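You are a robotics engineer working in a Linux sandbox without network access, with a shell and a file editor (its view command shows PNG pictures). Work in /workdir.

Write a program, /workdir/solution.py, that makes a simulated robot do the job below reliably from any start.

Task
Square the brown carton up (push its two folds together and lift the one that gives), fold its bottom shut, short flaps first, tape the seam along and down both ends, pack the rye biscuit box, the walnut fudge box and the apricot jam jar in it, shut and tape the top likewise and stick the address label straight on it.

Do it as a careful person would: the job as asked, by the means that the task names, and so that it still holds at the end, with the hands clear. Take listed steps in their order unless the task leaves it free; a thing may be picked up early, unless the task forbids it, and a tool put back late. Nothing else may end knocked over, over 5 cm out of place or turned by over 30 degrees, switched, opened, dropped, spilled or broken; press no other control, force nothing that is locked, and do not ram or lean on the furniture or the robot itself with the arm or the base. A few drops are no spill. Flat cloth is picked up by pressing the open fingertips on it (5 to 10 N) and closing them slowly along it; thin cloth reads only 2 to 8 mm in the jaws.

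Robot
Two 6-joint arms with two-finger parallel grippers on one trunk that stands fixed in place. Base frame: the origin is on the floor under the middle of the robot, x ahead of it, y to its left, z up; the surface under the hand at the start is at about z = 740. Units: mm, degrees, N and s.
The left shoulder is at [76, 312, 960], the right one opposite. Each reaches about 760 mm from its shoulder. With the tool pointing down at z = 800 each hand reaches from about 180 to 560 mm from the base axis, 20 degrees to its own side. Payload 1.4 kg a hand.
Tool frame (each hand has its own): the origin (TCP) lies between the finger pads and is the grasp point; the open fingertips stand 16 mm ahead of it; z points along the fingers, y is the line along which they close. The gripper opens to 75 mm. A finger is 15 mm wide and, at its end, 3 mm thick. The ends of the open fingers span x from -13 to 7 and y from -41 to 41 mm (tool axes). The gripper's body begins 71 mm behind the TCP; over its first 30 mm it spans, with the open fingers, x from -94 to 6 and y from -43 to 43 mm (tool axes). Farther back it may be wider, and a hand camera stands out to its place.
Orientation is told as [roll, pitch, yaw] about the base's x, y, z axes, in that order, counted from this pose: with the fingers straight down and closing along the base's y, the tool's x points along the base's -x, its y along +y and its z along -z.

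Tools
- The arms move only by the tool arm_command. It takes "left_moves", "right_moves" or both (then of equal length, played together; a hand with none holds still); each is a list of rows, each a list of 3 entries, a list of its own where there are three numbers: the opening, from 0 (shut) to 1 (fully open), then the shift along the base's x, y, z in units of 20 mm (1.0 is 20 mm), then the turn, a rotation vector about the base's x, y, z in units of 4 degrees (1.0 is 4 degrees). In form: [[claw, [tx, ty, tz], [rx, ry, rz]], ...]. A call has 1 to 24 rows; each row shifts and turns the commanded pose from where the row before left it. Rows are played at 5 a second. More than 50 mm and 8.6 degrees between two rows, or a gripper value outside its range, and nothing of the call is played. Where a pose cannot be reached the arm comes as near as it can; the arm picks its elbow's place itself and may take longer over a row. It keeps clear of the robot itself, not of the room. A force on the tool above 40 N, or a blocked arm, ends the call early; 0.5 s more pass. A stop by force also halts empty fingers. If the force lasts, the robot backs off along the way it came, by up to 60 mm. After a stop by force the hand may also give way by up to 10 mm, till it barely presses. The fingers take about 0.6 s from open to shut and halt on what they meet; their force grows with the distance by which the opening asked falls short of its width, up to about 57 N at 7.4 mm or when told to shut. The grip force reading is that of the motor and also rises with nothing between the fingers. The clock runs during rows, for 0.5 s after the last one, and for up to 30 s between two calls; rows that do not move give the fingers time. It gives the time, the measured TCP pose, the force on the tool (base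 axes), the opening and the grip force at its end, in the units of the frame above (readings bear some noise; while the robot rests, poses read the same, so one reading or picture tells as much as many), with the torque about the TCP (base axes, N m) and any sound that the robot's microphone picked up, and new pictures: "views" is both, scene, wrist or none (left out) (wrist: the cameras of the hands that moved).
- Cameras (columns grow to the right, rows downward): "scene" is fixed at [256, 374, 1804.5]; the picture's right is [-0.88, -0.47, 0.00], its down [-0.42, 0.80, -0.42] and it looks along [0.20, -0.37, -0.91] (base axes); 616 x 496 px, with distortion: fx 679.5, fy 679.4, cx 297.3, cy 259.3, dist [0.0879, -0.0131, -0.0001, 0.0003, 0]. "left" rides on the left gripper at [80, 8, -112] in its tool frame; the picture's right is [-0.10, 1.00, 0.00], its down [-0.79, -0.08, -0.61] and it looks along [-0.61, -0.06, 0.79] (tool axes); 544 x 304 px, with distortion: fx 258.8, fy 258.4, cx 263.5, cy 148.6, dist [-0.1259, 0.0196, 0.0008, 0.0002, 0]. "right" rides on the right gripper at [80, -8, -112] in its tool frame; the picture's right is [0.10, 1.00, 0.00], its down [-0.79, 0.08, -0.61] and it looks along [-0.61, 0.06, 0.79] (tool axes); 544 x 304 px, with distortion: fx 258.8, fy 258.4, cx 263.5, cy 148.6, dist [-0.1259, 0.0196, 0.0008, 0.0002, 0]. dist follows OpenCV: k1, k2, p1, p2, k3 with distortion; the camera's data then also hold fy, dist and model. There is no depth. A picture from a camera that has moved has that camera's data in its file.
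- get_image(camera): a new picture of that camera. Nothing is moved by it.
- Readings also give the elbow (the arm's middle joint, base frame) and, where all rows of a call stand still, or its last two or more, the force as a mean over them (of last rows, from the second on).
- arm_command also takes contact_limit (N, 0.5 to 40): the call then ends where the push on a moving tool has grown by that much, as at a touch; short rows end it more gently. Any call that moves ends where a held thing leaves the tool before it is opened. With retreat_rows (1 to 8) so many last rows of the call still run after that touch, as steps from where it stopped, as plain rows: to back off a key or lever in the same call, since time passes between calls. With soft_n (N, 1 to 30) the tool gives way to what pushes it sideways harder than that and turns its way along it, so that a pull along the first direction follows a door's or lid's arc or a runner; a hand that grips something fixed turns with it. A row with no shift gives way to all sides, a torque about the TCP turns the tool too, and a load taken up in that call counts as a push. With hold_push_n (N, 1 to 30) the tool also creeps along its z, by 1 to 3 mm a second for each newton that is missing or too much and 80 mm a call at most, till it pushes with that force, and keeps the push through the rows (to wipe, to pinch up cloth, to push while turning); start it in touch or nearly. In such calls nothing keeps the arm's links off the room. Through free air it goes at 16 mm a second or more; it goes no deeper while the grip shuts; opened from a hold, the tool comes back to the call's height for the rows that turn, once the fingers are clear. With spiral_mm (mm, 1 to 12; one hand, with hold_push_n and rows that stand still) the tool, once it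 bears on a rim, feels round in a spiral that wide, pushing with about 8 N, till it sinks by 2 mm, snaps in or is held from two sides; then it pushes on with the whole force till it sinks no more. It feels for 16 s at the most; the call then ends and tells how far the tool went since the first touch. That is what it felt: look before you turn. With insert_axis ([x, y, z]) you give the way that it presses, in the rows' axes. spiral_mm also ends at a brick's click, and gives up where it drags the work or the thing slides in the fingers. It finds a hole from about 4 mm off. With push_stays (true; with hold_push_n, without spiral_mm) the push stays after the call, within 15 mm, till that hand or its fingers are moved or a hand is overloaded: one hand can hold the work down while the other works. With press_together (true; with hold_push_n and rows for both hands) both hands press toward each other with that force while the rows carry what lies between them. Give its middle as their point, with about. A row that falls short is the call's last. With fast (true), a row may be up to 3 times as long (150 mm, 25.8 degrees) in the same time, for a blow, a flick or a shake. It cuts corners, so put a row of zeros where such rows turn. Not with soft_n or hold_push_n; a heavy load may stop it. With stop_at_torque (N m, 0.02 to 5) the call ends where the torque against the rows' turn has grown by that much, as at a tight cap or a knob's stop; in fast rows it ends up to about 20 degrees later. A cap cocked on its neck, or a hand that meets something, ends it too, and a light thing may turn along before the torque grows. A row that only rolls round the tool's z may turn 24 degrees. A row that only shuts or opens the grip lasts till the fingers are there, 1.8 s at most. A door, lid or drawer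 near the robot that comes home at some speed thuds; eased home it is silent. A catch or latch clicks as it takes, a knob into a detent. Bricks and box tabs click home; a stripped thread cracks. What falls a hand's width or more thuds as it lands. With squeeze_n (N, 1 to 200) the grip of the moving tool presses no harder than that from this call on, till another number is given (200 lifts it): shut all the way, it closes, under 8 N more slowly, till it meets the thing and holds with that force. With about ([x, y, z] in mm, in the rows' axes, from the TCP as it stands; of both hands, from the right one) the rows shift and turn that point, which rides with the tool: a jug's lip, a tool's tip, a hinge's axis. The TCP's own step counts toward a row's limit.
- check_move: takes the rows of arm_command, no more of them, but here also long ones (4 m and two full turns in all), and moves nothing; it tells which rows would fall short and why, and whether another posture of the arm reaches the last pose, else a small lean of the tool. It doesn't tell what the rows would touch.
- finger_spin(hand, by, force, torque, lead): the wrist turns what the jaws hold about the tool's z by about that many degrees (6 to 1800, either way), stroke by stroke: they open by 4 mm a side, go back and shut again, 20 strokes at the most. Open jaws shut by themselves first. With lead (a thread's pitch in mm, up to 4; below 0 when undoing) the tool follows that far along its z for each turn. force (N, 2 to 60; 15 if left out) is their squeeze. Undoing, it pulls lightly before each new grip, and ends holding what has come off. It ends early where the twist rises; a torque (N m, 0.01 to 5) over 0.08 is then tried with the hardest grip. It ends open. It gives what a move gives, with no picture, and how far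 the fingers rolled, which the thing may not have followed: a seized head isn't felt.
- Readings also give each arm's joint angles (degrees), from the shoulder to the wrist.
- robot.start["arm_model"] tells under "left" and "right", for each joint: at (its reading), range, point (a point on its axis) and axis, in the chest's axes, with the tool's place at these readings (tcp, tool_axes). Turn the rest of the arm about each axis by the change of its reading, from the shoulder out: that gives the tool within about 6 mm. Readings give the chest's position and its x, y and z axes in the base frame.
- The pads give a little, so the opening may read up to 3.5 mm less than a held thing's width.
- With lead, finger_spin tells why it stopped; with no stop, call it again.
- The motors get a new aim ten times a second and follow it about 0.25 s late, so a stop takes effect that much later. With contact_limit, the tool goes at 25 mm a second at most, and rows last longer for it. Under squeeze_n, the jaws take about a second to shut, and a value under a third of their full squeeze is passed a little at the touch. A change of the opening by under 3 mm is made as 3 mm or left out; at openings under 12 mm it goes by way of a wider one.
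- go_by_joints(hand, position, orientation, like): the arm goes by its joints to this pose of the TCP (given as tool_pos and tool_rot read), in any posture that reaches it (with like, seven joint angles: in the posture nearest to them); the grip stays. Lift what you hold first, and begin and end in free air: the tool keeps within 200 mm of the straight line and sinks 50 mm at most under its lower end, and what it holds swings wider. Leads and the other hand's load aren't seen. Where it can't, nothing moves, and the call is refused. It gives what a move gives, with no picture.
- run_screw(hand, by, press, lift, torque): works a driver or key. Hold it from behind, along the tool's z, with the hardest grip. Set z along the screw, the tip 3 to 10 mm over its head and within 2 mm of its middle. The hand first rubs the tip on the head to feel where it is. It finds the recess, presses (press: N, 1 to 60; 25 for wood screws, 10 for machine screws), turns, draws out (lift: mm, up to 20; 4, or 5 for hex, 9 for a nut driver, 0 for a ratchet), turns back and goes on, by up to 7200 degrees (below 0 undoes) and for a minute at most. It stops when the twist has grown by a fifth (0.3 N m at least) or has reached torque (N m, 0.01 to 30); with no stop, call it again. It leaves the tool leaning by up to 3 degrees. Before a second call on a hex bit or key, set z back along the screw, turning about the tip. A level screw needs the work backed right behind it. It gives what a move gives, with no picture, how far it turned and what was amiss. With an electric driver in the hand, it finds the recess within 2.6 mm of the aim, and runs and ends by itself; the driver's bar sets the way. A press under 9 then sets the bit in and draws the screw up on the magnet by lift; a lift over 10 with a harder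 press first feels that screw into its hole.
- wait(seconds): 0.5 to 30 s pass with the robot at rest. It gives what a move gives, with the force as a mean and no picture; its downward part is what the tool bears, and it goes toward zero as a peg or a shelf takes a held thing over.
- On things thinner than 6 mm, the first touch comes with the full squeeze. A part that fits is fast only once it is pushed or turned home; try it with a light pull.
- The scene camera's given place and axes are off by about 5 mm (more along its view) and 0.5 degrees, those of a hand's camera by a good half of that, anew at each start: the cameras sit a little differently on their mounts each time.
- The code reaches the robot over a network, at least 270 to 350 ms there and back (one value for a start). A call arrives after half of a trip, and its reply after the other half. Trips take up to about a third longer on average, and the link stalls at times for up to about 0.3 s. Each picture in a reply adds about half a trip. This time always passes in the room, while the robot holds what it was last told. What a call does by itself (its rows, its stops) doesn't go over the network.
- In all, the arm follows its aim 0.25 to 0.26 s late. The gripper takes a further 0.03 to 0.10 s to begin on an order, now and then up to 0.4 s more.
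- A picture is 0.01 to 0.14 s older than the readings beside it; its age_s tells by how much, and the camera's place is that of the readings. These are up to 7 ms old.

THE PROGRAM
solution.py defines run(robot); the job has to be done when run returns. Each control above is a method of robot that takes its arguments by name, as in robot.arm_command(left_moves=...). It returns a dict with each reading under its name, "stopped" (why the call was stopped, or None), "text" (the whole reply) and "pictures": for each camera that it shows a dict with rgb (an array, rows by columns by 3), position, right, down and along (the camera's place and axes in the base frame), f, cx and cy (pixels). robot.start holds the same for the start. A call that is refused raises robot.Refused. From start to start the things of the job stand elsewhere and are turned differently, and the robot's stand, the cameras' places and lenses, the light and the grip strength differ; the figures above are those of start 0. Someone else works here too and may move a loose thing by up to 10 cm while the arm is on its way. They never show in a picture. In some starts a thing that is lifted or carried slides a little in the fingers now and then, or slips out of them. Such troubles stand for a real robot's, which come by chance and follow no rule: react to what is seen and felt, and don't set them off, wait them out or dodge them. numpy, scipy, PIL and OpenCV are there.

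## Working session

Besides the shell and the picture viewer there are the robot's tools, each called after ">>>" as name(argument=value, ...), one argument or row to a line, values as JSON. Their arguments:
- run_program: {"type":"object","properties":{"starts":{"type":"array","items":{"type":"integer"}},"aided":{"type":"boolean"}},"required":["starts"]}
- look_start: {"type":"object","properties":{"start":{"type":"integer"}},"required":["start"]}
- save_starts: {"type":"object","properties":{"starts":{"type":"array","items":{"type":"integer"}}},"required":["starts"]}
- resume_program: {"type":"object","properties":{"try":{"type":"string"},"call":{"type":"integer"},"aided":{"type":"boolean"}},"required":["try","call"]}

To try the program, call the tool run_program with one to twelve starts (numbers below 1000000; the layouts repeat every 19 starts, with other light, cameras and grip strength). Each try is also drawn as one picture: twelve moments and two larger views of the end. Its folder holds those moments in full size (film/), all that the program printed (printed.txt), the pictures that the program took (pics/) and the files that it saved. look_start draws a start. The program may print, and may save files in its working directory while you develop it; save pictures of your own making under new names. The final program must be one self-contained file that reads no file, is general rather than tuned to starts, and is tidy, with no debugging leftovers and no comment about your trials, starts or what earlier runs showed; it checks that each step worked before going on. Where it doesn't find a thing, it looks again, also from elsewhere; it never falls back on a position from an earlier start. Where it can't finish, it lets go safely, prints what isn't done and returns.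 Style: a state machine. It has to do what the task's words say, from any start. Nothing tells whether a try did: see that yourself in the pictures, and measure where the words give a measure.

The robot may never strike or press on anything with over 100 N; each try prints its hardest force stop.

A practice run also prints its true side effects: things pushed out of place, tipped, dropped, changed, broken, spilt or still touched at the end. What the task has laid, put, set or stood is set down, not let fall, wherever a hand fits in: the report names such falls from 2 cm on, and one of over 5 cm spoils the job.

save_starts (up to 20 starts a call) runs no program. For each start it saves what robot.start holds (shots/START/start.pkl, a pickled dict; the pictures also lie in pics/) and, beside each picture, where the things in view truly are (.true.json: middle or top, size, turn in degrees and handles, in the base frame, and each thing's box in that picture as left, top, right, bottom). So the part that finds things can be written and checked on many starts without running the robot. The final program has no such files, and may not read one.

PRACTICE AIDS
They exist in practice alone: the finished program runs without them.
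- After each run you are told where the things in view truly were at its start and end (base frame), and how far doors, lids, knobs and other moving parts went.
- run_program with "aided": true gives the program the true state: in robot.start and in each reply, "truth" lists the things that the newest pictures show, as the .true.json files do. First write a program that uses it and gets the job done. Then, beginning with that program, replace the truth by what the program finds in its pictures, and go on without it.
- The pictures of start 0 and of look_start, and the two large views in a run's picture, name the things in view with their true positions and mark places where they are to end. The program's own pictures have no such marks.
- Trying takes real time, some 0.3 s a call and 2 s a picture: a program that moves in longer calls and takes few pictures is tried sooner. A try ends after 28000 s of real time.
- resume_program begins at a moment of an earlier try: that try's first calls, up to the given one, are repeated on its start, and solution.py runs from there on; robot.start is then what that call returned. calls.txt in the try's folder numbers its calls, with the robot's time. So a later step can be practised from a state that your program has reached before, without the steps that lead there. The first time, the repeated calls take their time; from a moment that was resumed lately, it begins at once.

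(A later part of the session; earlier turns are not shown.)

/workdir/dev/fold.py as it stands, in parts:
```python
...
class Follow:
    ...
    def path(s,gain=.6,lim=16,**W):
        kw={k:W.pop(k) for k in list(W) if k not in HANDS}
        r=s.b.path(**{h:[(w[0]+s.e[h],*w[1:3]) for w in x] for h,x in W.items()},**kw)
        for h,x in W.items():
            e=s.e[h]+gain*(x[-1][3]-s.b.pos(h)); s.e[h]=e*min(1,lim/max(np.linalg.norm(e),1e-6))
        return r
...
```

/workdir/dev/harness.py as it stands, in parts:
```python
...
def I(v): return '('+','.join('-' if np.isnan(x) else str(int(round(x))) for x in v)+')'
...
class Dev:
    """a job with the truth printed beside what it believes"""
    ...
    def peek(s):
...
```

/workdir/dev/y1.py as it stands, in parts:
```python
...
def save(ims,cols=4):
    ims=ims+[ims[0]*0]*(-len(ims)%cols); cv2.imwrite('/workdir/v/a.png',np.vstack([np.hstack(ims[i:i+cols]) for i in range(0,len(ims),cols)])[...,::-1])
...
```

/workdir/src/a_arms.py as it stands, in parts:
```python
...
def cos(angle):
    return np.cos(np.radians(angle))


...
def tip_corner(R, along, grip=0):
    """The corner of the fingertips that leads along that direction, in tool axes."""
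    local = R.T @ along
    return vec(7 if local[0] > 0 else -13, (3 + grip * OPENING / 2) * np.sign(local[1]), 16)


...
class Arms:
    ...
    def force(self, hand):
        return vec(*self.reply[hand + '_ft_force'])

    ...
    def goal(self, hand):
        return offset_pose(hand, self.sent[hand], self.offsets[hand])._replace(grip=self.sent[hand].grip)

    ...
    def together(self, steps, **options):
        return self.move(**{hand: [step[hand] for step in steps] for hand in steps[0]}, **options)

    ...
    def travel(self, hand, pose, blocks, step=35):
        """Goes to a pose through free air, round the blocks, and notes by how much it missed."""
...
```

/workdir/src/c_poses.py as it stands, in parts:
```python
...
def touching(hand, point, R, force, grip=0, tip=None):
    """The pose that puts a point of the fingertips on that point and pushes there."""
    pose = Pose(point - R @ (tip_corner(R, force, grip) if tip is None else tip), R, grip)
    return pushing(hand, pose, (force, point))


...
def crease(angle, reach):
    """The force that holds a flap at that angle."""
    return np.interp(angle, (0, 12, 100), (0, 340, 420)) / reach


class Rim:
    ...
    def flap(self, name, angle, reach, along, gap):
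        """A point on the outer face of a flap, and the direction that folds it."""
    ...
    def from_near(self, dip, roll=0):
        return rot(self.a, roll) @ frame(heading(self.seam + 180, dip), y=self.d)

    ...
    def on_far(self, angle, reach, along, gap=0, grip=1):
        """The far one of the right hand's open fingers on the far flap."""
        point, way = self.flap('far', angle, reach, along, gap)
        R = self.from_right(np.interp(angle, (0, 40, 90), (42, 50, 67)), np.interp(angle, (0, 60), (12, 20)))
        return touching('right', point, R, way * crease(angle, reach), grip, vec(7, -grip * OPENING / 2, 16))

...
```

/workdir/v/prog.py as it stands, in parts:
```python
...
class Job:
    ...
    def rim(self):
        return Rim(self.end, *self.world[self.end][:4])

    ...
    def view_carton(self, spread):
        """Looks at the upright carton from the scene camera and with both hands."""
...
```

View /workdir/v/a.png

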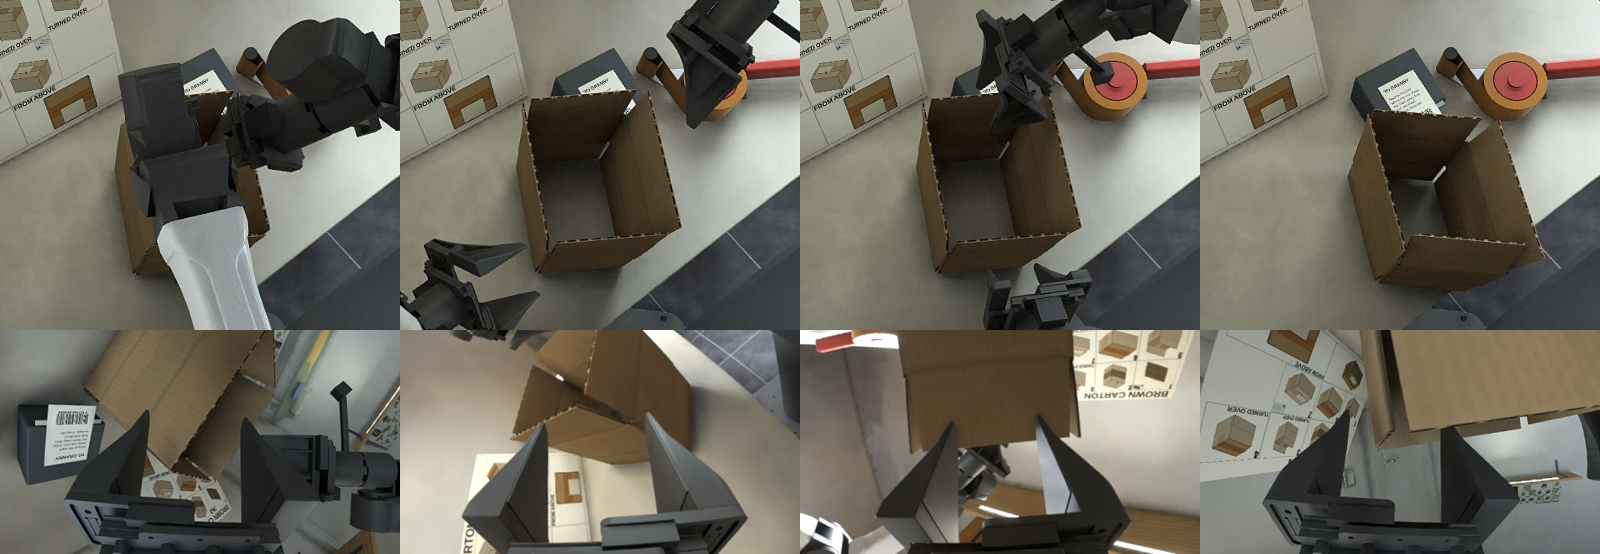

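View /workdir/v/b.png

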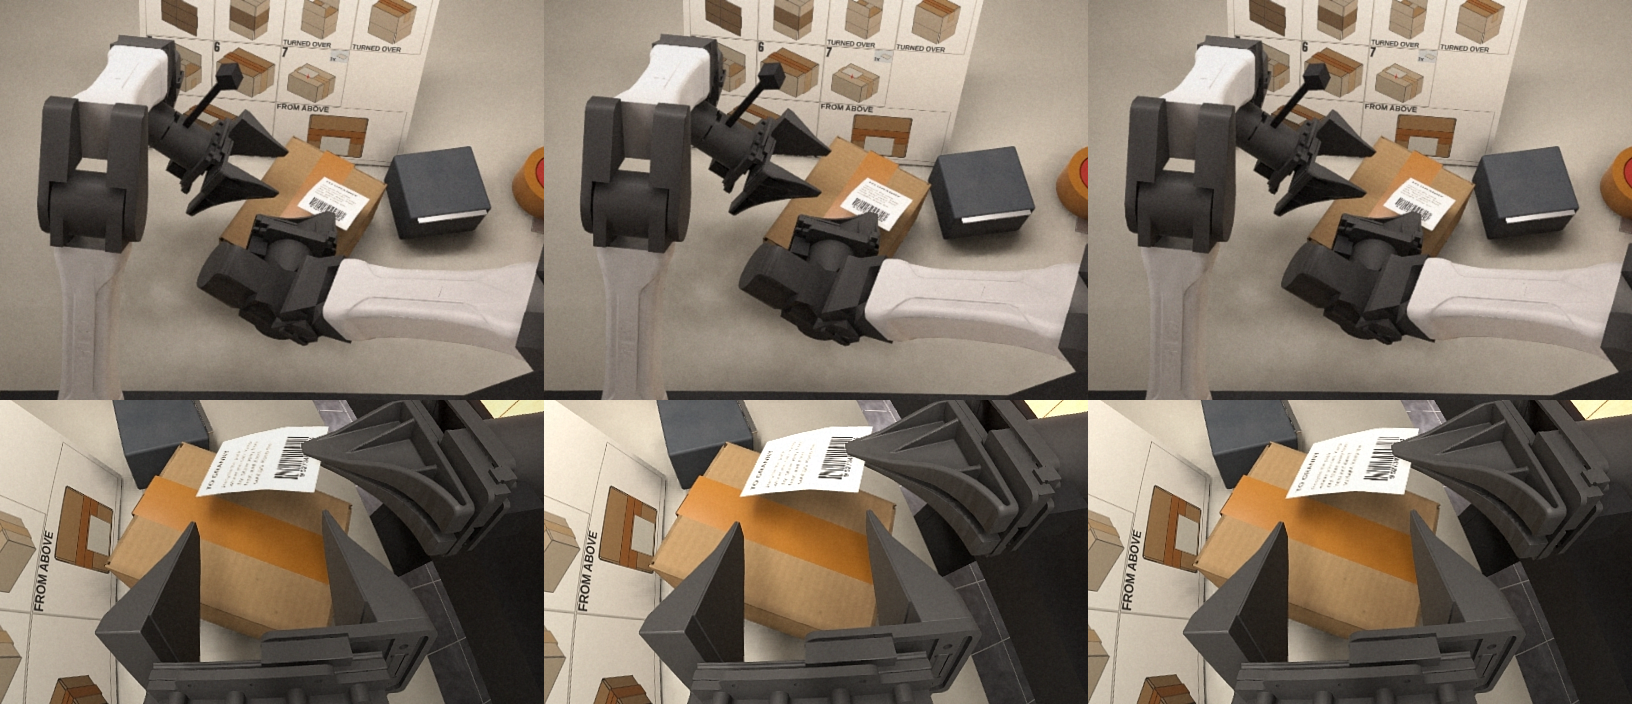

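```bash
cd /workdir && cat > solution.py <<'E'
import sys; sys.path.insert(0,'/workdir/dev')
from harness import *
def run(robot): Dev(robot,spy=('fold_short','spread')).run(until=('fold_long',),most=16,troubles=1)
E
grep -n "def folding_near" -B48 -A50 src/c_poses.py
```

```text
175-        sign = 1 if name in ('near', 'left') else -1
176-        if name in ('near', 'far'):
177-            hinge, out = self.at(sign * LONG, 0, -4) + across * along, sign * np.cross(Z, across)
178-        else:
179-            hinge, out = self.at(along, 0, 0) + sign * WIDE * across, sign * self.d
180-        normal = out * cos(angle) + Z * sin(angle)
181-        return hinge + (Z * cos(angle) - out * sin(angle)) * reach + normal * gap, -normal
182-
183-    def from_near(self, dip, roll=0):
184-        return rot(self.a, roll) @ frame(heading(self.seam + 180, dip), y=self.d)
185-
186-    def from_right(self, dip, roll=0):
187-        return rot(self.d, roll) @ frame(heading(self.seam - 90, dip), y=self.a)
188-
189-    def tipped(self, tilt, last_angle, lift=0):
190-        """The right hand on the left flap while the carton is tilted on the lower edge of its right side."""
191-        hinge = self.at(0, 154 * sin(tilt) - 181 * cos(tilt) - WIDE, 181 * sin(tilt) + 154 * cos(tilt) - 182 + lift)
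192-        return flap_pinch(hinge, self.seam - 90, np.interp(tilt, (55, 90), (70, last_angle)))
193-
194-    def spreading(self, out, z, force=0):
195-        """Both hands inside, bearing outward on the long flaps."""
196-        left, right, half = self.from_near(58, 18), self.from_right(52), WIDE * cos(self.skew) + out
197-        along = WIDE * sin(self.skew)
198-        return {'left': touching('left', self.at(15 + along, half, z), left, self.d * force, 0, vec(-3, 11, -12)),
199-                'right': touching('right', self.at(15 - along, -half, z), right, -self.d * force, 0, vec(7, 0, -12))}
200-
201-    def on_near(self, angle, gap=0, effort=1):
202-        """The left hand's fingertips near the edge of the near flap; being apart, they keep the carton square."""
203-        point, way = self.flap('near', angle, 63, 0, gap)
204-        R = self.from_near(np.interp(angle, (15, 45, 85), (40, 42, 46) if self.end == 'top' else (22, 32, 44)))
205-        return touching('left', point, R, way * (crease(angle, 63) * effort + .01), .8, tip_corner(R, way) * (1, 0, 1))
206-
207-    def on_creased(self, angle, gap=0):
208-        """The left hand on the near flap once it is creased, low enough to leave room for the right one."""
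209-        point, way = self.flap('near', angle, 45, 8, gap)
210-        return touching('left', point, self.from_near(36), way * (6.5 * ramp(angle - 2 * gap, 50, 92) + .01))
211-
212-    def behind_near(self, gap, z=-18, force=0):
213-        """The left hand's fingertips behind the near wall, just under its hinge."""
214-        point = self.at(LONG + 2 + gap, 0, z)
215-        return touching('left', point, self.from_near(40), -self.a * (force + .01), .8, vec(-13, 0, 16))
216-
217-    def on_far(self, angle, reach, along, gap=0, grip=1):
218-        """The far one of the right hand's open fingers on the far flap."""
219-        point, way = self.flap('far', angle, reach, along, gap)
220-        R = self.from_right(np.interp(angle, (0, 40, 90), (42, 50, 67)), np.interp(angle, (0, 60), (12, 20)))
221-        return touching('right', point, R, way * crease(angle, reach), grip, vec(7, -grip * OPENING / 2, 16))
222-
223:    def folding_near(self, angle, gap=0):
224-        """The left hand folds the near flap; the right one backs the carton up, lower down on the far flap."""
225-        return {'left': self.on_near(angle, gap), 'right': self.on_far(9 * min(angle / 12, cos(angle)), 50, 0, gap)}
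226-
227-    def folding_far(self, angle, gap=0):
228-        """The right hand folds the far flap; the left one backs the carton up."""
229-        return {'left': self.behind_near(gap, force=crease(angle, 60) * cos(angle)),
230-                'right': self.on_far(angle, 60, np.interp(angle, (45, 90), (0, -32)), gap, .5)}
231-
232-    def fork(self, z, roll=0, force=0):
233-        """The right hand's open fingers, one on each short flap."""
234-        R = self.from_right(70, roll)
235-        pose = Pose(self.at(-38.5, -36, z) - R @ vec(7, -38.5, 16), R, 1)
236-        return pushing('right', pose, (-Z * force, self.at(0, -36, z)))
237-
238-    def pinch_right(self, angle, grip=0, back=0):
239-        """The right hand's fingers round the upper edge of the right flap."""
240-        R = flap_pinch(self.middle, self.seam - 90, 66).R
241-        return Pose(self.flap('right', angle, 62, 40, 0)[0] - R[:, 2] * back, R, grip)
242-
243-    def pinch_top(self, angle, grip=0, back=0):
244-        """The left hand's fingers round the upper edge of the left flap."""
245-        R = rot(self.a, -angle) @ self.from_near(58)
246-        return Pose(self.flap('left', angle, 64, 10, 0)[0] - R[:, 2] * back, R, grip)
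247-
248-    def pinch_left(self, angle, grip=0, back=0, lower=3):
249-        """The left hand's fingers round the near edge of the left flap."""
250-        bend = rot(self.a, -angle)
251-        R = bend @ self.from_near(42 if self.end == 'top' else 22)
252-        hinge = self.at(88 + WIDE * sin(self.skew), WIDE * cos(self.skew), -lower)
253-        return Pose(hinge + bend @ Z * 54 - R[:, 2] * back, R, grip)
254-
255-    def on_left(self, angle, gap=0, force=0, reach=58, along=50):
256-        """The left hand's fingertips on the left flap, leaning out of the right hand's way."""
257-        point, way = self.flap('left', angle, reach, along, gap)
258-        return touching('left', point, frame(self.way(-.7, -.8, -1), x=self.a), way * (force + .01))
259-
260-    def on_right(self, angle, gap=0, force=None):
261-        """The right hand's fingertips on the right flap; if no force is given, with the one that creases it."""
262-        point, way = self.flap('right', angle, 60, np.interp(angle, (20, 45, 70, 90), (45, 30, 8, -5)), gap)
263-        R = self.from_right(np.interp(angle, (15, 45, 90), (18, 32, 56)), 15)
264-        force = crease(angle, 60) * np.interp(angle, (50, 90), (1, .7)) if force is None else force
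265-        return touching('right', point, R, way * force, 0, tip_corner(R, way))
266-
267-    def holding(self, z, force=0, o=0, grip=.8):
268-        """The left hand's open fingers, one on each long flap."""
269-        return touching('left', self.at(80, o, z), self.from_near(52), -Z * force, grip, vec(7, 0, 16))
270-
271-    def holding_aside(self, gap, force=0):
272-        """The left hand on the left flap beside the tape."""
273-        return self.on_left(90, gap, force, 22, 20)
```

>>> run_program(
  starts=[161],
  aided=true,
)

```text
start 161: the program ran to its end; ended at 485 s after 225 calls; force stops 0; side effects: parcel right bottom is still touched; parcel back bottom is still touched; picture: runs/146_start161/film.png
truly, at the start (base frame, mm): brown carton middle [470.0, 184.0, 742.0], turned -83.0 degrees; rye biscuit box middle [464.0, 438.0, 760.0], turned -89.0 degrees; brown carton inside top [423.0, 178.0, 818.0], turned -83.0 degrees; walnut fudge box middle [321.0, 403.0, 758.0], turned 153.0 degrees; apricot jam jar middle [556.0, 411.0, 765.0], turned -73.0 degrees; address label middle [525.0, -125.0, 815.0], turned -99.0 degrees; brown carton back bottom flap middle [399.0, 24.0, 751.0], turned to 0.0 degrees (shut 90.0, open 0.0); brown carton front bottom flap middle [379.0, 172.0, 742.0], turned to 0.0 degrees (shut 90.0, open 0.0); brown carton left bottom flap middle [380.0, 198.0, 748.0], turned to 0.0 degrees (shut 90.0, open 0.0); brown carton back wall middle [489.0, 36.0, 751.0], turned to 178.0 degrees (shut 90.0, open 0.0); brown carton left wall middle [467.0, 209.0, 748.0], turned to 2.0 degrees (shut 90.0, open 0.0); brown carton back top flap middle [580.0, 47.0, 751.0], turned to 0.0 degrees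 (shut 90.0, open 0.0); label feeder middle [556.0, -129.0, 777.0], turned -99.0 degrees; brown carton left top flap middle [554.0, 220.0, 748.0], turned to 0.0 degrees (shut 90.0, open 0.0); brown carton front top flap middle [561.0, 196.0, 742.0], turned to 0.0 degrees (shut 90.0, open 0.0); red tape gun middle [462.0, -321.0, 769.0], turned 9.0 degrees
truly, at the end (base frame, mm): brown carton middle [330.0, -74.0, 869.0], turned 13.0 degrees; rye biscuit box middle [461.0, 497.0, 760.0], turned -88.0 degrees; brown carton inside top [312.0, 1.0, 916.0], turned 13.0 degrees; walnut fudge box middle [321.0, 403.0, 758.0], turned 153.0 degrees; apricot jam jar middle [585.0, 412.0, 765.0], turned -73.0 degrees; address label middle [525.0, -125.0, 815.0], turned -99.0 degrees; brown carton back bottom flap middle [400.0, 69.0, 959.0], turned to -12.5 degrees (shut 90.0, open 0.0); brown carton right bottom flap middle [463.0, 16.0, 956.0], turned to 2.6 degrees (shut 90.0, open 0.0); brown carton right wall middle [465.0, 15.0, 869.0], turned to 47.8 degrees (shut 90.0, open 0.0); brown carton back wall middle [401.0, 61.0, 869.0], turned to 132.2 degrees (shut 90.0, open 0.0); brown carton front bottom flap middle [331.0, -81.0, 960.0], turned to -10.9 degrees (shut 90.0, open 0.0); brown carton left bottom flap middle [277.0, -34.0, 955.0], turned to 17.4 degrees (shut 90.0, open 0.0); brown carton right top flap middle [465.0, 15.0, 781.0], turned to -0.0 degrees (shut 90.0, open 0.0); brown carton left wall middle [267.0, -28.0, 869.0], turned to 47.8 degrees (shut 90.0, open 0.0); brown carton back top flap middle [401.0, 61.0, 778.0], turned to -0.1 degrees (shut 90.0, open 0.0); brown carton front top flap middle [330.0, -74.0, 778.0], turned to 0.3 degrees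 (shut 90.0, open 0.0)
truly, parts that move: brown carton back bottom flap turns from 90 (shut) to 0 (open) degrees: 0 at the start, -28.8 to 33.8 on the way, -12.5 at the end; brown carton front bottom flap turns from 90 (shut) to 0 (open) degrees: 0 at the start, -26.8 to 0.6 on the way, -10.9 at the end; brown carton left bottom flap turns from 90 (shut) to 0 (open) degrees: 0 at the start, 0 to 40.4 on the way, 17.4 at the end; brown carton back wall turns from 90 (shut) to 0 (open) degrees: 178 at the start, 45 to 178 on the way, 132.2 at the end; brown carton left wall turns from 90 (shut) to 0 (open) degrees: 2 at the start, 2 to 135 on the way, 47.8 at the end; brown carton back top flap turns from 90 (shut) to 0 (open) degrees: 0 at the start, -5.2 to 9.4 on the way, -0.1 at the end; brown carton left top flap turns from 90 (shut) to 0 (open) degrees: 0 at the start, 0 to 6.6 on the way, 0.5 at the end; brown carton front top flap turns from 90 (shut) to 0 (open) degrees: 0 at the start, -1.5 to 2.8 on the way, 0.3 at the end
75 square;    [123] ['stopped in row 8 (right hand): the held thing left the tool; the commanded pose is now the']
   [129] ["right hand out of reach, approached as far as the arm can: row 1 (row 1: the arm can't tak"]
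todo ['fold and tape the bottom', 'pack the rye biscuit box', 'pack the walnut fudge box', 'pack the apricot jam jar', 'fold and tape the top', 'put the tape gun back', 'stick the label on'] 291s cpu 28
```

```bash
cd /workdir/runs/146_start161 && cat states.txt; echo; grep -n "look bottom" log.txt | cut -c1-140; awk '$1>=170' log.txt | grep -v "^ \[" | sed 's/ |/|/g' | cut -c1-190; grep -n "def crease" -A6 /workdir/src/c_poses.py;  grep -n "def touching" -B12 -A12 /workdir/src/c_poses.py
```

```text
36 make_room; 75 make_room; 75 square; 103 overbend; 115 stand_up; 130 place_carton; 146 place_carton; 151 turn_gun; 165 spread; 177 fold_short; 225 fold_long; 
92: [136] look bottom 0.45 true(417,35,152,-3,0,0,11,1) err(4,-9,-2,1,-2,1,-1,1) s164/393 r92/190 l108/211
102: [151] look bottom 0.45 true(429,39,151,-3,0,0,10,0) err(4,-9,-1,1,-2,2,-1,1) s155/375 r95/191 l110/240
120: [184] look bottom 0.49 true(428,35,152,-4,0,0,-8,-8) err(4,-8,-2,1,-2,1,-1,1) s167/352 r112/214 l128/261
173 spread t406|l (6,40,70) e(1,1,0) F(-3,2,1) g0|r (19,-41,71) e(1,-1,-1) F(-1,4,2) g0  ## box(8,5,1,-3,0,0,10,0)
176 spread t414|l (6,59,117) e(0,2,0) F(4,-1,-2) g0|r (18,-58,120) e(0,1,0) F(1,-2,-1) g0  ## box(7,1,2,-4,0,0,-8,-8)
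178 fold_shor t418|r (-44,-140,103) e(0,-1,-1) F(4,-3,-1) g75  ## box(7,1,2,-4,0,0,-8,-8)
181 fold_shor t424|l (135,123,81) e(1,1,-1) F(0,-2,1) g75  ## box(7,1,2,-4,0,0,-8,-8)
185 fold_shor t432|l (146,3,52) e(1,1,-1) F(-2,-1,1) g60  ## box(8,5,2,-4,0,0,-8,-8)
187 fold_shor t436|r (-89,-11,70) e(2,-2,1) F(1,-1,1) g75  ## box(8,5,2,-4,0,0,-8,-8)
192 fold_shor t440|l (124,1,51) e(3,2,-3) F(2,0,0) g60|r (-71,-7,67) e(1,-1,-1) F(-3,4,0) g75  ## box(8,5,2,-4,0,0,-8,-8)
194 fold_shor t442|l (104,-3,53) e(4,1,-6) F(4,0,3) g60|r (-57,-6,70) e(-14,2,1) F(-4,0,1) g75  ## box(9,-2,5,-5,12,9,-8,-8)
196 fold_shor t445|l (80,-6,58) e(6,-2,-5) F(4,0,-1) g60|r (-63,-3,69) e(-15,5,0) F(-5,3,1) g75  ## box(-3,-21,19,-24,15,11,-8,-8)
198 fold_shor t447|l (59,-8,43) e(1,-6,3) F(8,-1,4) g60|r (-73,-2,71) e(-17,6,1) F(-6,6,2) g75  ## box(-19,-21,21,-29,24,13,-11,-11)
200 fold_shor t450|l (33,-16,27) e(-25,-18,32) F(12,-2,24) g60|r (-82,-7,71) e(-16,3,1) F(-4,-1,-1) g75  ## box(-31,-24,22,-37,40,14,-15,-27)
202 fold_shor t455|l (138,2,-18) e(3,2,0) F(0,0,2) g60  ## box(0,-13,18,-23,19,2,-8,-11)
204 fold_shor t457|r (-95,-8,80) e(0,1,1) F(4,-6,-3) g75  ## box(0,-13,18,-23,19,2,-8,-11)
206 fold_shor t459|l (128,1,-20) e(4,2,-3) F(4,-1,0) g60|r (-87,-8,73) e(0,0,-2) F(-2,4,2) g38  ## box(0,-13,18,-23,19,2,-8,-11)
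208 fold_shor t462|l (116,-1,-10) e(10,2,-8) F(4,1,0) g60|r (-63,-6,75) e(-11,4,2) F(-1,-1,0) g38  ## box(17,-19,23,-22,19,8,-8,-11)
210 fold_shor t464|l (117,-2,-12) e(7,1,-6) F(0,-1,-1) g60|r (-47,-5,67) e(-8,5,4) F(-1,-1,0) g38  ## box(26,-36,35,-34,19,6,-8,-11)
212 fold_shor t466|l (120,-1,-15) e(4,0,-3) F(0,0,0) g60|r (-37,-12,47) e(-5,4,3) F(-1,-1,1) g38  ## box(36,-44,39,-39,19,2,-8,-11)
214 fold_shor t469|l (127,1,-21) e(1,1,0) F(-3,-1,0) g60|r (-37,-25,17) e(-1,5,7) F(-3,2,11) g38  ## box(39,-47,36,-35,19,2,-8,-11)
216 fold_shor t473|l (87,12,45) e(5,3,-3) F(2,0,0) g25|r (-34,-24,17) e(-4,8,8) F(-4,0,12) g38  ## box(39,-48,39,-38,19,2,-3,-11)
218 fold_shor t476|l (77,6,-6) e(-2,4,4) F(1,3,4) g0  ## box(37,-50,39,-38,19,-1,5,-11)
220 fold_shor t479|r (-14,-25,22) e(-11,9,4) F(-4,0,9) g75  ## box(34,-53,41,-41,18,1,1,-11)
222 fold_shor t481|r (-4,-33,15) e(-16,14,15) F(-10,-4,18) g74  ## box(35,-66,42,-43,18,2,-11,-11)
224 fold_shor t484|l (73,9,44) e(6,2,-6) F(1,1,-2) g0  ## box(39,-62,43,-42,17,3,-12,-11)
153:def crease(angle, reach):
154-    """The force that holds a flap at that angle."""
155-    return np.interp(angle, (0, 12, 100), (0, 340, 420)) / reach
156-
157-
158-class Rim:
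159-    """The upright carton's upper end: s runs along the seam to the near end, o to the left, z up from the hinges."""
1-
2-
3-# ---------------------------------------------------------------- how the hands meet the things
4-
5-LABEL_ASIDE = -38  # from the seam to the middle of the label
6-
7-
8:def touching(hand, point, R, force, grip=0, tip=None):
9-    """The pose that puts a point of the fingertips on that point and pushes there."""
10-    pose = Pose(point - R @ (tip_corner(R, force, grip) if tip is None else tip), R, grip)
11-    return pushing(hand, pose, (force, point))
12-
13-
14-def gun_grip(roller, axes, grip=0):
15-    """The right hand on the handle of the gun, with the hand's camera over the roll."""
16-    return Pose(roller + axes @ HANDLE, axes @ np.diag([1., -1, -1]) @ rot(Y, 8), grip)
17-
18-
19-def held_gun(hand):
20-    """The roller and the axes of the gun in a hand with that pose."""
```

```bash
cd /workdir/runs/145_start161 && sed -n '196,232p' calls.txt | awk '{printf "%s:%s%s ", $1,$2,substr($4,1,1)}'; python - <<'E'
from PIL import Image
import glob
fs=['239_scene','251_scene','241_left','243_right','248_right','250_left']
o=Image.new('RGB',(1632,400+304))
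for i,f in enumerate(fs[:2]): o.paste(Image.open(f'pics/{f}.png').crop((72,0,616,400)),(544*i,0))
o.paste(Image.open('pics/241_left.png'),(1088,50))
for i,f in enumerate(fs[3:]): o.paste(Image.open(f'pics/{f}.png'),(544*i,400))
o.save('/workdir/v/a.png')
E
ls ../146_start161/pics | tail -50 | grep png | tr '\n' ' '
```

```text
196:470.1a 197:473.2a 198:474.2a 199:475.5a 200:477.2a 201:479.1a 202:480.8a 203:482.5a 204:484.9a 205:489.6a 206:494.7a 207:495.1g 208:499.2a 209:499.6g 210:504.2a 211:504.6g 212:508.7a 213:513.2a 214:546.8a 215:547.2g 216:551.1a 217:551.5g 218:552.1g 219:560.5a 220:562.3a 221:563.5a 222:567.3a 223:570.9a 224:571.2g 225:575.5a 226:575.9g 227:580.7a 228:581.1g 229:585.2a 230:589.7a 231:620.0g 232:624.2a 213_scene.png 214_left.png 215_scene.png 217_scene.png 219_scene.png 220_scene.png 221_left.png 222_right.png 224_scene.png 226_scene.png 228_scene.png 230_scene.png 232_scene.png 234_scene.png 236_scene.png 238_scene.png 240_scene.png 242_scene.png 244_scene.png 246_scene.png 248_scene.png 250_scene.png 252_scene.png 254_scene.png 256_scene.png 
```

View /workdir/v/a.png

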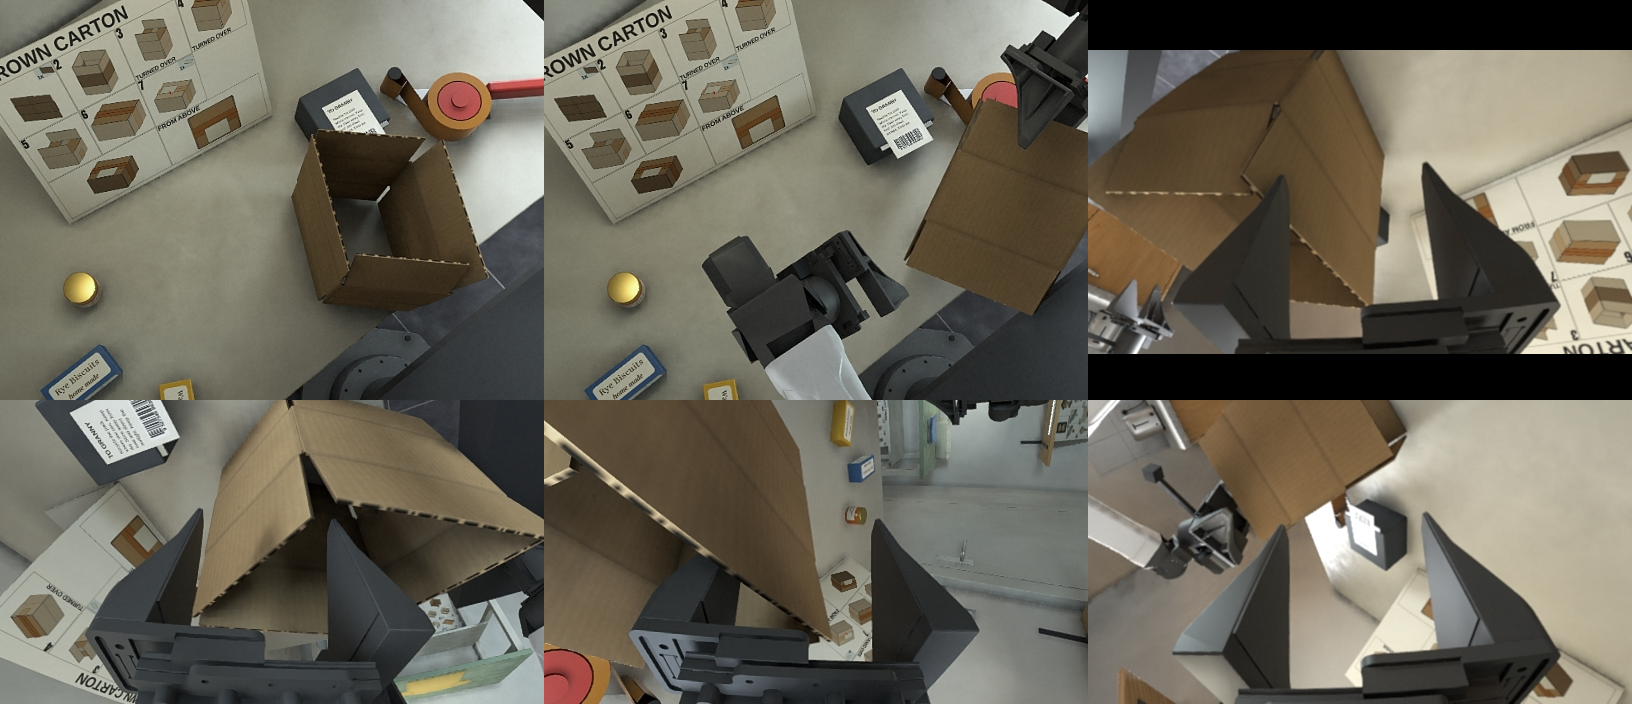

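```bash
cd /workdir/runs/146_start161 && python - <<'E'
from PIL import Image
fs=['224_scene','226_scene','228_scene','230_scene']
o=Image.new('RGB',(1600,480))
for i,f in enumerate(fs): o.paste(Image.open(f'pics/{f}.png').crop((290,50,590,410)).resize((400,480),Image.LANCZOS),(400*i,0))
o.save('/workdir/v/a.png')
E
cd ..; for r in 144_start1{22,25,26,27,28,29,30,31,32,33,41,47}; do grep -B3 -m1 "fold_shor.*|l.*|r" $r/log.txt >/dev/null; grep -m1 -B12 "fold_shor.*|l.*|r" $r/log.txt | grep "look bottom" | tail -1 | cut -c8-85 | tr '\n' ' '; grep -m5 "fold_shor.*|l.*|r" $r/log.txt | tail -3 | sed 's/.*|l \(([^)]*)\) e\(([^)]*)\) F\(([^)]*)\).*|r \(([^)]*)\).*/\1\3\4/' | tr '\n' ' '; echo; done
```

```text
look bottom 0.48 true(399,33,152,-1,0,0,-4,-11) err(3,0,-1,0,-2,0,0,1) s134/29 (84,0,52)(7,0,-2)(-64,-7,67) (62,-1,40)(8,1,2)(-69,-5,70) (45,-1,9)(1,1,3)(-73,-6,71) 
look bottom 0.50 true(449,23,152,-4,0,0,-4,-12) err(-7,-9,-2,-1,0,0,0,0) s139/ (82,-4,54)(8,-1,-2)(-64,-5,68) (60,-5,41)(7,1,2)(-68,-6,67) (47,-4,8)(2,-1,3)(-72,-7,70) 
look bottom 0.47 true(463,-11,145,-1,0,0,-10,-9) err(-9,3,0,1,0,-1,0,1) s135/2 (86,-1,50)(8,0,-1)(-63,-8,70) (67,-4,37)(8,1,2)(-67,-6,67) (44,-1,10)(1,-1,5)(-72,-7,70) 
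look bottom 0.50 true(431,21,150,0,0,-1,-4,-11) err(-6,8,1,0,-2,0,-1,1) s134/2 (84,0,52)(7,0,-1)(-65,-6,68) (61,-1,41)(7,1,2)(-70,-7,68) (45,-3,9)(2,1,2)(-72,-6,71) 
look bottom 0.48 true(415,34,151,-1,0,0,-8,-8) err(10,-1,-1,0,-2,1,0,0) s219/4 (84,0,52)(7,0,-2)(-64,-7,70) (62,-2,41)(7,1,2)(-68,-7,69) (46,-1,7)(1,1,4)(-73,-6,71) 
look bottom 0.39 true(449,7,151,-3,0,0,-6,-9) err(-5,6,0,1,0,-1,0,1) s155/320  (84,-3,52)(6,0,-2)(-65,-6,68) (63,-2,40)(6,0,3)(-69,-7,67) (47,-3,7)(1,0,4)(-72,-6,70) 
look bottom 0.55 true(437,15,151,0,-1,-1,-5,-11) err(-4,3,0,1,-1,0,-1,1) s149/ (84,1,51)(8,1,-1)(-64,-6,69) (62,1,40)(7,0,3)(-70,-6,68) (46,0,8)(1,0,4)(-72,-6,72) 
look bottom 0.48 true(432,46,149,-2,0,0,-4,-8) err(-7,2,0,0,-1,1,0,1) s153/366 (83,-2,52)(7,0,-1)(-63,-7,68) (62,-2,40)(7,1,1)(-68,-6,67) (45,-4,8)(1,0,4)(-72,-7,70) 
look bottom 0.51 true(424,47,151,-3,0,-1,-4,-11) err(1,5,0,0,-1,0,1,-1) s173/3 (82,-1,52)(9,0,-3)(-65,-5,69) (62,-3,40)(8,0,2)(-68,-5,67) (47,-4,11)(3,0,4)(-72,-8,70) 
look bottom 0.51 true(439,-26,152,-1,0,0,-4,-12) err(12,2,0,0,-1,0,0,0) s140/2 (83,0,53)(8,1,-1)(-64,-7,69) (61,0,40)(8,1,1)(-69,-7,69) (46,-2,8)(1,1,3)(-72,-6,72) 
look bottom 0.45 true(400,20,150,-1,0,0,-6,-9) err(3,1,0,0,-1,0,1,0) s143/364  (84,1,52)(6,-1,-2)(-64,-7,69) (61,0,40)(7,0,2)(-70,-7,68) (46,-2,8)(1,1,4)(-73,-6,71) 
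look bottom 0.42 true(410,27,150,-1,0,0,-5,-6) err(10,2,0,0,-2,1,0,-1) s141/30 (84,-2,52)(6,-1,0)(-64,-6,68) (62,-2,39)(7,0,2)(-68,-6,69) (46,-1,8)(3,0,3)(-72,-6,70) 
```

View /workdir/v/a.png

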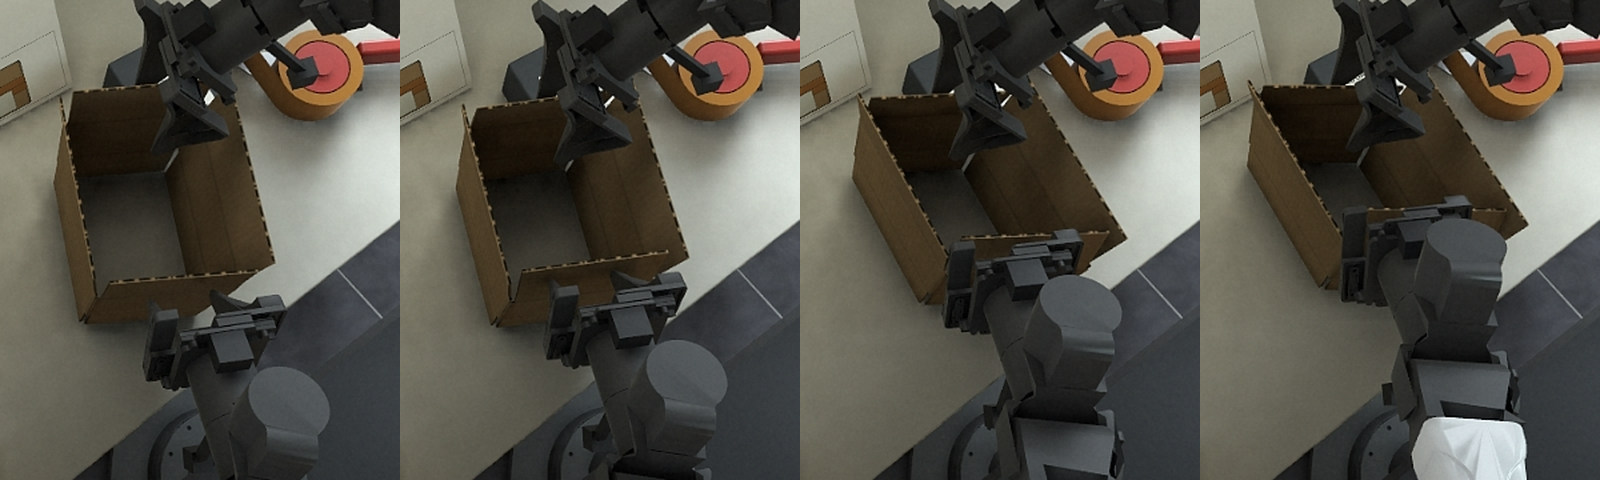

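```bash
cd /workdir && cat > dev/exp1.py <<'E'
import sys; sys.path.insert(0,'/workdir/dev')
from harness import *
def trial(robot,stages=((6,14),(24,34),(46,58),(76,94)),grip=.8,la=0,ra=0,fy=0,step=8,learn=.5,pre=None,dips=(22,32,44),reach=63):
    D=Dev(robot); P=D.P; j=D.j; arms=j.arms
    if pre: j.state=pre; D.run(until=('fold_short',))
    j.view_carton((8,8,6,6,3,3,5,5)); rim=j.rim()
    def near(angle,gap=0):
        point,way=rim.flap('near',angle,reach,la,gap); R=rim.from_near(np.interp(angle,(15,45,85),dips))
        l=P.touching('left',point,R,way*(P.crease(angle,reach)+.01)+rim.d*fy*(angle>0),grip,P.tip_corner(R,way)*(1,0,1))
        return {'left':l,'right':rim.on_far(9*min(angle/12,P.cos(angle)),50,ra,gap)}
    for hand,pose in near(0,24).items(): j.travel(hand,pose)
    def tell(t):
        k=rim; print(t,''.join(f' {h[0]}{I((arms.pose(h).p-k.middle)@k.axes)}e{I((arms.pose(h).p-arms.goal(h).p)@k.axes)}F{I(arms.force(h)@k.axes)}' for h in P.HANDS),D.peek())
    arms.together([near(0,2)],step=6,learn=.7); tell(0)
    for angles in stages:
        arms.together([near(a) for a in angles],step=step,learn=learn); tell(angles[-1])
E
cat > solution.py <<'E'
import sys; sys.path.insert(0,'/workdir/dev')
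from exp1 import *
def run(robot): trial(robot,stages=((6,),(12,),(16,),(20,),(24,),(29,),(34,),(46,)),learn=.25)
E
sed -n '/def pushing/,/^$/p;/def tip_corner/,/^$/p' src/a_arms.py src/c_poses.py; sed -n '/    def play/,/    def travel/p' src/a_arms.py
```

```text
def pushing(hand, pose, *loads):
    """What to command so that the soft joints leave the tool at pose while it exerts loads (force, point)."""
    q = solve(hand, pose.p, pose.R)[0]
    points, axes = (part[0] for part in chain(hand, q)[2:])
    torque = sum((np.cross(at - points, force) * axes).sum(1) for force, at in loads) / 1000
    return pose_of(hand, q + np.degrees(torque / STIFFNESS))._replace(grip=pose.grip, aim=pose.p)

def tip_corner(R, along, grip=0):
    """The corner of the fingertips that leads along that direction, in tool axes."""
    local = R.T @ along
    return vec(7 if local[0] > 0 else -13, (3 + grip * OPENING / 2) * np.sign(local[1]), 16)

    def play(self, tracks, **options):
        """Plays one pose a row for each hand; tells whether a touch that was asked for ended it."""
        first, count = 0, max(map(len, tracks.values()))
        while first < count:
            part = range(first, min(first + 24, count))
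            moves = {hand + '_moves': self.rows(hand, [track[min(i, len(track) - 1)] for i in part])
                     for hand, track in tracks.items()}
            self.reply = self.robot.arm_command(**moves, **options)
            text, stopped = self.reply['text'], str(self.reply['stopped'] or '')
            self.heard += ' '.join(line for line in text.split('\n') if 'heard' in line)
            short = [float(length) for length in re.findall(r'short by ([\d.]+) mm', text)]
            if stopped or short:
                for hand in tracks:
                    self.sent[hand] = self.reading(hand)._replace(grip=self.sent[hand].grip)
            if 'left the tool' in stopped and not any(self.load[hand] for hand in tracks):
                first += max(int(re.search(r'\d+', stopped)[0]) - 1, 1)
            elif stopped and 'contact_limit' in options:
                return True
            elif stopped:
                raise Blocked(stopped)
            else:
                first += 24
        return False

    def move(self, step=30, swing=7, rest=0, learn=0, **given):
        """Goes straight through the poses given for each hand, both in step.

        learn is the share of the last pose's miss that is added to the moves that follow.
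        """
        ways = {hand: given.pop(hand) for hand in HANDS if hand in given}
        ways = {hand: way if isinstance(way, list) else [way] for hand, way in ways.items()}
        now = {hand: self.goal(hand) for hand in ways}
        tracks = {hand: [] for hand in ways}
        for k in range(max(map(len, ways.values()))):
            to = {}
            for hand, way in ways.items():
                p, R, grip, _ = way[min(k, len(way) - 1)]
                to[hand] = Pose(now[hand].p if p is None else p + self.trim[hand],
                                now[hand].R if R is None else R, now[hand].grip if grip is None else grip)
            turns = {hand: turn_of(to[hand].R @ now[hand].R.T) for hand in ways}
            need = max(max(norm(to[hand].p - now[hand].p) / step, norm(turns[hand]) / swing) for hand in ways)
            count = max(int(np.ceil(need - .01)), 1)
            for hand in ways:
                for part in np.arange(1, count + 1) / count:
                    p = now[hand].p + (to[hand].p - now[hand].p) * part
                    tracks[hand].append(Pose(p, turn(turns[hand] * part) @ now[hand].R, to[hand].grip))
            now = to
        touched = self.play({hand: track + track[-1:] * rest for hand, track in tracks.items()}, **given)
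        if learn and not touched:
            for hand, way in ways.items():
                self.correct(hand, way[-1], learn)
        return touched

    def together(self, steps, **options):
        return self.move(**{hand: [step[hand] for step in steps] for hand in steps[0]}, **options)

    def correct(self, hand, pose, share):
        if pose.p is not None:
            miss = (pose.p if pose.aim is None else pose.aim) - self.pose(hand).p
            self.trim[hand] = at_most(self.trim[hand] + share * miss, 16)

    def untrim(self, *hands):
        for hand in hands or HANDS:
            self.trim[hand] = np.zeros(3)

    def shift(self, hand, by, grip=None, **options):
        return self.move(**{hand: Pose(self.goal(hand).p - self.trim[hand] + by, None, grip)}, **options)

    def jaws(self, hand, grip, **options):
        self.move(**{hand: Pose(None, None, grip)}, rest=2, **options)

    def clearance(self, hand, q, grip, blocks):
        """For rows of joint angles, how far each of the arm's balls is from the blocks and the other arm."""
        middles, radii = mine = balls(hand, q, grip, self.load[hand])
        other = self.pose(OTHER[hand])
        theirs = balls(OTHER[hand], solve(OTHER[hand], other.p, other.R)[0], other.grip, self.load[OTHER[hand]])
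        sagged = middles - Z * (LOADED_SAG if self.load[hand] else 0)
        things = np.minimum(distances(sagged, blocks + BODY), sagged[..., 2] - TABLE) - radii
        return np.minimum(things, gaps(mine, theirs))

    def route(self, hand, start, end, blocks):
        """Joint angles to pass through on a way that keeps clear of everything."""
        grip = max(start.grip, end.grip)
        ends = np.array([solve(hand, pose.p, pose.R)[0] for pose in (start, end)])
        at_ends = self.clearance(hand, ends, grip, blocks)
        weights = vec(6, 6, 5, 4, 3.5, 2)

        def free(q, margin):
            away = norm((q[:, None] - ends) * weights)[..., None]
            need = np.minimum((at_ends - 3 + .12 * away).min(1), margin)
            return (self.clearance(hand, q, grip, blocks) >= need).all(1)

        def between(a, b):
            return np.linspace(a, b, int(norm((b - a) * weights) / 14) + 2)

        low, high = LIMITS[:, 0] + 3, LIMITS[:, 1] - 3
        high[2] = max(FOLDED, *ends[:, 2])
        nearby = [solve(hand, pose.p + by, pose.R)[0] for pose in (start, end)
                  for by in (Z * 45, Z * 110, -pose.R[:, 2] * 45, -pose.R[:, 2] * 100)]
        for margin, spread in ((22, 8), (20, 16), (14, 28), (8, 20), (2, 35)):
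            line = ends[0] + (ends[1] - ends[0]) * self.random.uniform(-.1, 1.1, (90, 1))
            drawn = line + self.random.normal(size=(90, 6)) * spread + vec(0, -.6, 0, 0, 0, 0) * spread
            drawn = np.clip(np.vstack([nearby, drawn]), low, high)
            graph = np.vstack([ends, drawn[free(drawn, margin)]])
            cost, tried = norm((graph[:, None] - graph) * weights) + 15, set()
            for _ in range(120):
                length, before = dijkstra(cost, indices=1, return_predecessors=True)
                if not np.isfinite(length[0]):
                    break
                way = [0]
                while way[-1] != 1:
                    way.append(before[way[-1]])
                for a, b in zip(way, way[1:]):
                    if (a, b) not in tried and not free(between(graph[a], graph[b]), margin).all():
                        cost[a, b] = cost[b, a] = 0
                        break
                    tried.add((a, b))
                else:
                    return graph[way]
        raise Trouble(f'the {hand} arm finds no free way')

    def catch_up(self, hand):
        """After a stop the robot's aim may not be the one that was sent; a free hand shows where it is."""
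        reading, sent = self.reading(hand), self.sent[hand]
        sag = Z * (7 if self.load[hand] else 3)
        if norm(reading.p + sag - sent.p) > 9 or norm(turn_of(reading.R @ sent.R.T)) > 5:
            self.sent[hand] = Pose(reading.p + sag, reading.R, sent.grip)

    def travel(self, hand, pose, blocks, step=35):
```

>>> resume_program(
  try="146_start161",
  call=177,
  aided=true,
)

```text
start 161: the program ran to its end; ended at 451 s after 25 calls; force stops 0; side effects: parcel left bottom is still touched; parcel back bottom is still touched; parcel right bottom is still touched; picture: runs/147_start161/film.png
truly, at the start (base frame, mm): brown carton middle [470.0, 184.0, 742.0], turned -83.0 degrees; rye biscuit box middle [464.0, 438.0, 760.0], turned -89.0 degrees; brown carton inside top [423.0, 178.0, 818.0], turned -83.0 degrees; walnut fudge box middle [321.0, 403.0, 758.0], turned 153.0 degrees; apricot jam jar middle [556.0, 411.0, 765.0], turned -73.0 degrees; address label middle [525.0, -125.0, 815.0], turned -99.0 degrees; brown carton back bottom flap middle [399.0, 24.0, 751.0], turned to 0.0 degrees (shut 90.0, open 0.0); brown carton front bottom flap middle [379.0, 172.0, 742.0], turned to 0.0 degrees (shut 90.0, open 0.0); brown carton left bottom flap middle [380.0, 198.0, 748.0], turned to 0.0 degrees (shut 90.0, open 0.0); brown carton back wall middle [489.0, 36.0, 751.0], turned to 178.0 degrees (shut 90.0, open 0.0); brown carton left wall middle [467.0, 209.0, 748.0], turned to 2.0 degrees (shut 90.0, open 0.0); brown carton back top flap middle [580.0, 47.0, 751.0], turned to 0.0 degrees (shut 90.0, open 0.0); label feeder middle [556.0, -129.0, 777.0], turned -99.0 degrees; brown carton left top flap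 middle [554.0, 220.0, 748.0], turned to 0.0 degrees (shut 90.0, open 0.0); brown carton front top flap middle [561.0, 196.0, 742.0], turned to 0.0 degrees (shut 90.0, open 0.0); red tape gun middle [462.0, -321.0, 769.0], turned 9.0 degrees
truly, at the end (base frame, mm): brown carton middle [381.0, -54.0, 869.0], turned -11.0 degrees; rye biscuit box middle [461.0, 497.0, 760.0], turned -88.0 degrees; walnut fudge box middle [321.0, 403.0, 758.0], turned 153.0 degrees; apricot jam jar middle [585.0, 412.0, 765.0], turned -73.0 degrees; address label middle [525.0, -125.0, 815.0], turned -99.0 degrees; brown carton right bottom flap middle [523.0, -11.0, 956.0], turned to 11.4 degrees (shut 90.0, open 0.0); brown carton left bottom flap middle [341.0, 16.0, 954.0], turned to 21.4 degrees (shut 90.0, open 0.0); brown carton back bottom flap middle [480.0, 71.0, 960.0], turned to -11.1 degrees (shut 90.0, open 0.0); brown carton left wall middle [330.0, 25.0, 869.0], turned to 60.5 degrees (shut 90.0, open 0.0); brown carton front bottom flap middle [380.0, -60.0, 960.0], turned to -9.1 degrees (shut 90.0, open 0.0); brown carton right wall middle [529.0, -15.0, 869.0], turned to 60.5 degrees (shut 90.0, open 0.0); brown carton back wall middle [478.0, 64.0, 869.0], turned to 119.5 degrees (shut 90.0, open 0.0); brown carton left top flap middle [331.0, 24.0, 782.0], turned to 1.2 degrees (shut 90.0, open 0.0); brown carton right top flap middle [529.0, -15.0, 782.0], turned to -0.0 degrees (shut 90.0, open 0.0); brown carton back top flap middle [478.0, 63.0, 778.0], turned to 0.3 degrees (shut 90.0, open 0.0); brown carton front top flap middle [381.0, -54.0, 778.0], turned to 0.8 degrees (shut 90.0, open 0.0)
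truly, parts that move: brown carton back bottom flap turns from 90 (shut) to 0 (open) degrees: 0 at the start, -28.8 to 33.8 on the way, -11.1 at the end; brown carton front bottom flap turns from 90 (shut) to 0 (open) degrees: 0 at the start, -9.1 to 0.6 on the way, -9.1 at the end; brown carton left bottom flap turns from 90 (shut) to 0 (open) degrees: 0 at the start, 0 to 21.4 on the way, 21.4 at the end; brown carton back wall turns from 90 (shut) to 0 (open) degrees: 178 at the start, 45 to 178 on the way, 119.5 at the end; brown carton left wall turns from 90 (shut) to 0 (open) degrees: 2 at the start, 2 to 135 on the way, 60.5 at the end; brown carton back top flap turns from 90 (shut) to 0 (open) degrees: 0 at the start, 0 to 9.4 on the way, 0.3 at the end; brown carton left top flap turns from 90 (shut) to 0 (open) degrees: 0 at the start, 0 to 6.6 on the way, 1.2 at the end; brown carton front top flap turns from 90 (shut) to 0 (open) degrees: 0 at the start, 0 to 2.6 on the way, 0.8 at the end
0  l(124,-1,51)e(3,1,-3)F(2,0,0) r(-71,-7,67)e(1,-1,-1)F(-1,1,0)  ## box(8,5,2,-4,0,0,-8,-8)
6  l(114,-1,55)e(4,2,-4)F(3,0,-1) r(-62,-7,70)e(-6,0,0)F(0,-3,-2)  ## box(12,-2,6,-5,5,3,-8,-8)
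12  l(107,-2,53)e(5,1,-6)F(4,-1,1) r(-57,-6,69)e(-13,3,0)F(-3,-1,1)  ## box(10,-5,7,-7,10,8,-8,-8)
16  l(103,-2,51)e(5,1,-5)F(4,-1,0) r(-57,-5,69)e(-12,3,0)F(0,-2,-1)  ## box(9,-20,17,-16,8,8,-8,-8)
20  l(99,-4,50)e(4,-1,-4)F(6,0,0) r(-58,-5,69)e(-12,4,0)F(0,-3,-1)  ## box(6,-21,18,-18,9,8,-8,-8)
24  l(96,-4,48)e(5,-2,-4)F(6,-1,0) r(-60,-5,69)e(-12,4,0)F(-5,3,2)  ## box(4,-22,18,-21,10,8,-8,-8)
29  l(83,-5,61)e(6,-2,-6)F(5,0,-2) r(-62,-5,69)e(-13,4,0)F(-2,-1,-2)  ## box(0,-21,18,-24,15,10,-8,-8)
34  l(78,-4,60)e(5,-2,-4)F(6,-1,2) r(-64,-5,69)e(-14,4,-1)F(-5,4,1)  ## box(-2,-22,18,-25,17,10,-8,-8)
46  l(66,-5,54)e(2,-4,1)F(8,-1,2) r(-68,-4,70)e(-15,5,0)F(-2,0,-1)  ## box(-10,-21,19,-30,21,11,-11,-9)
```

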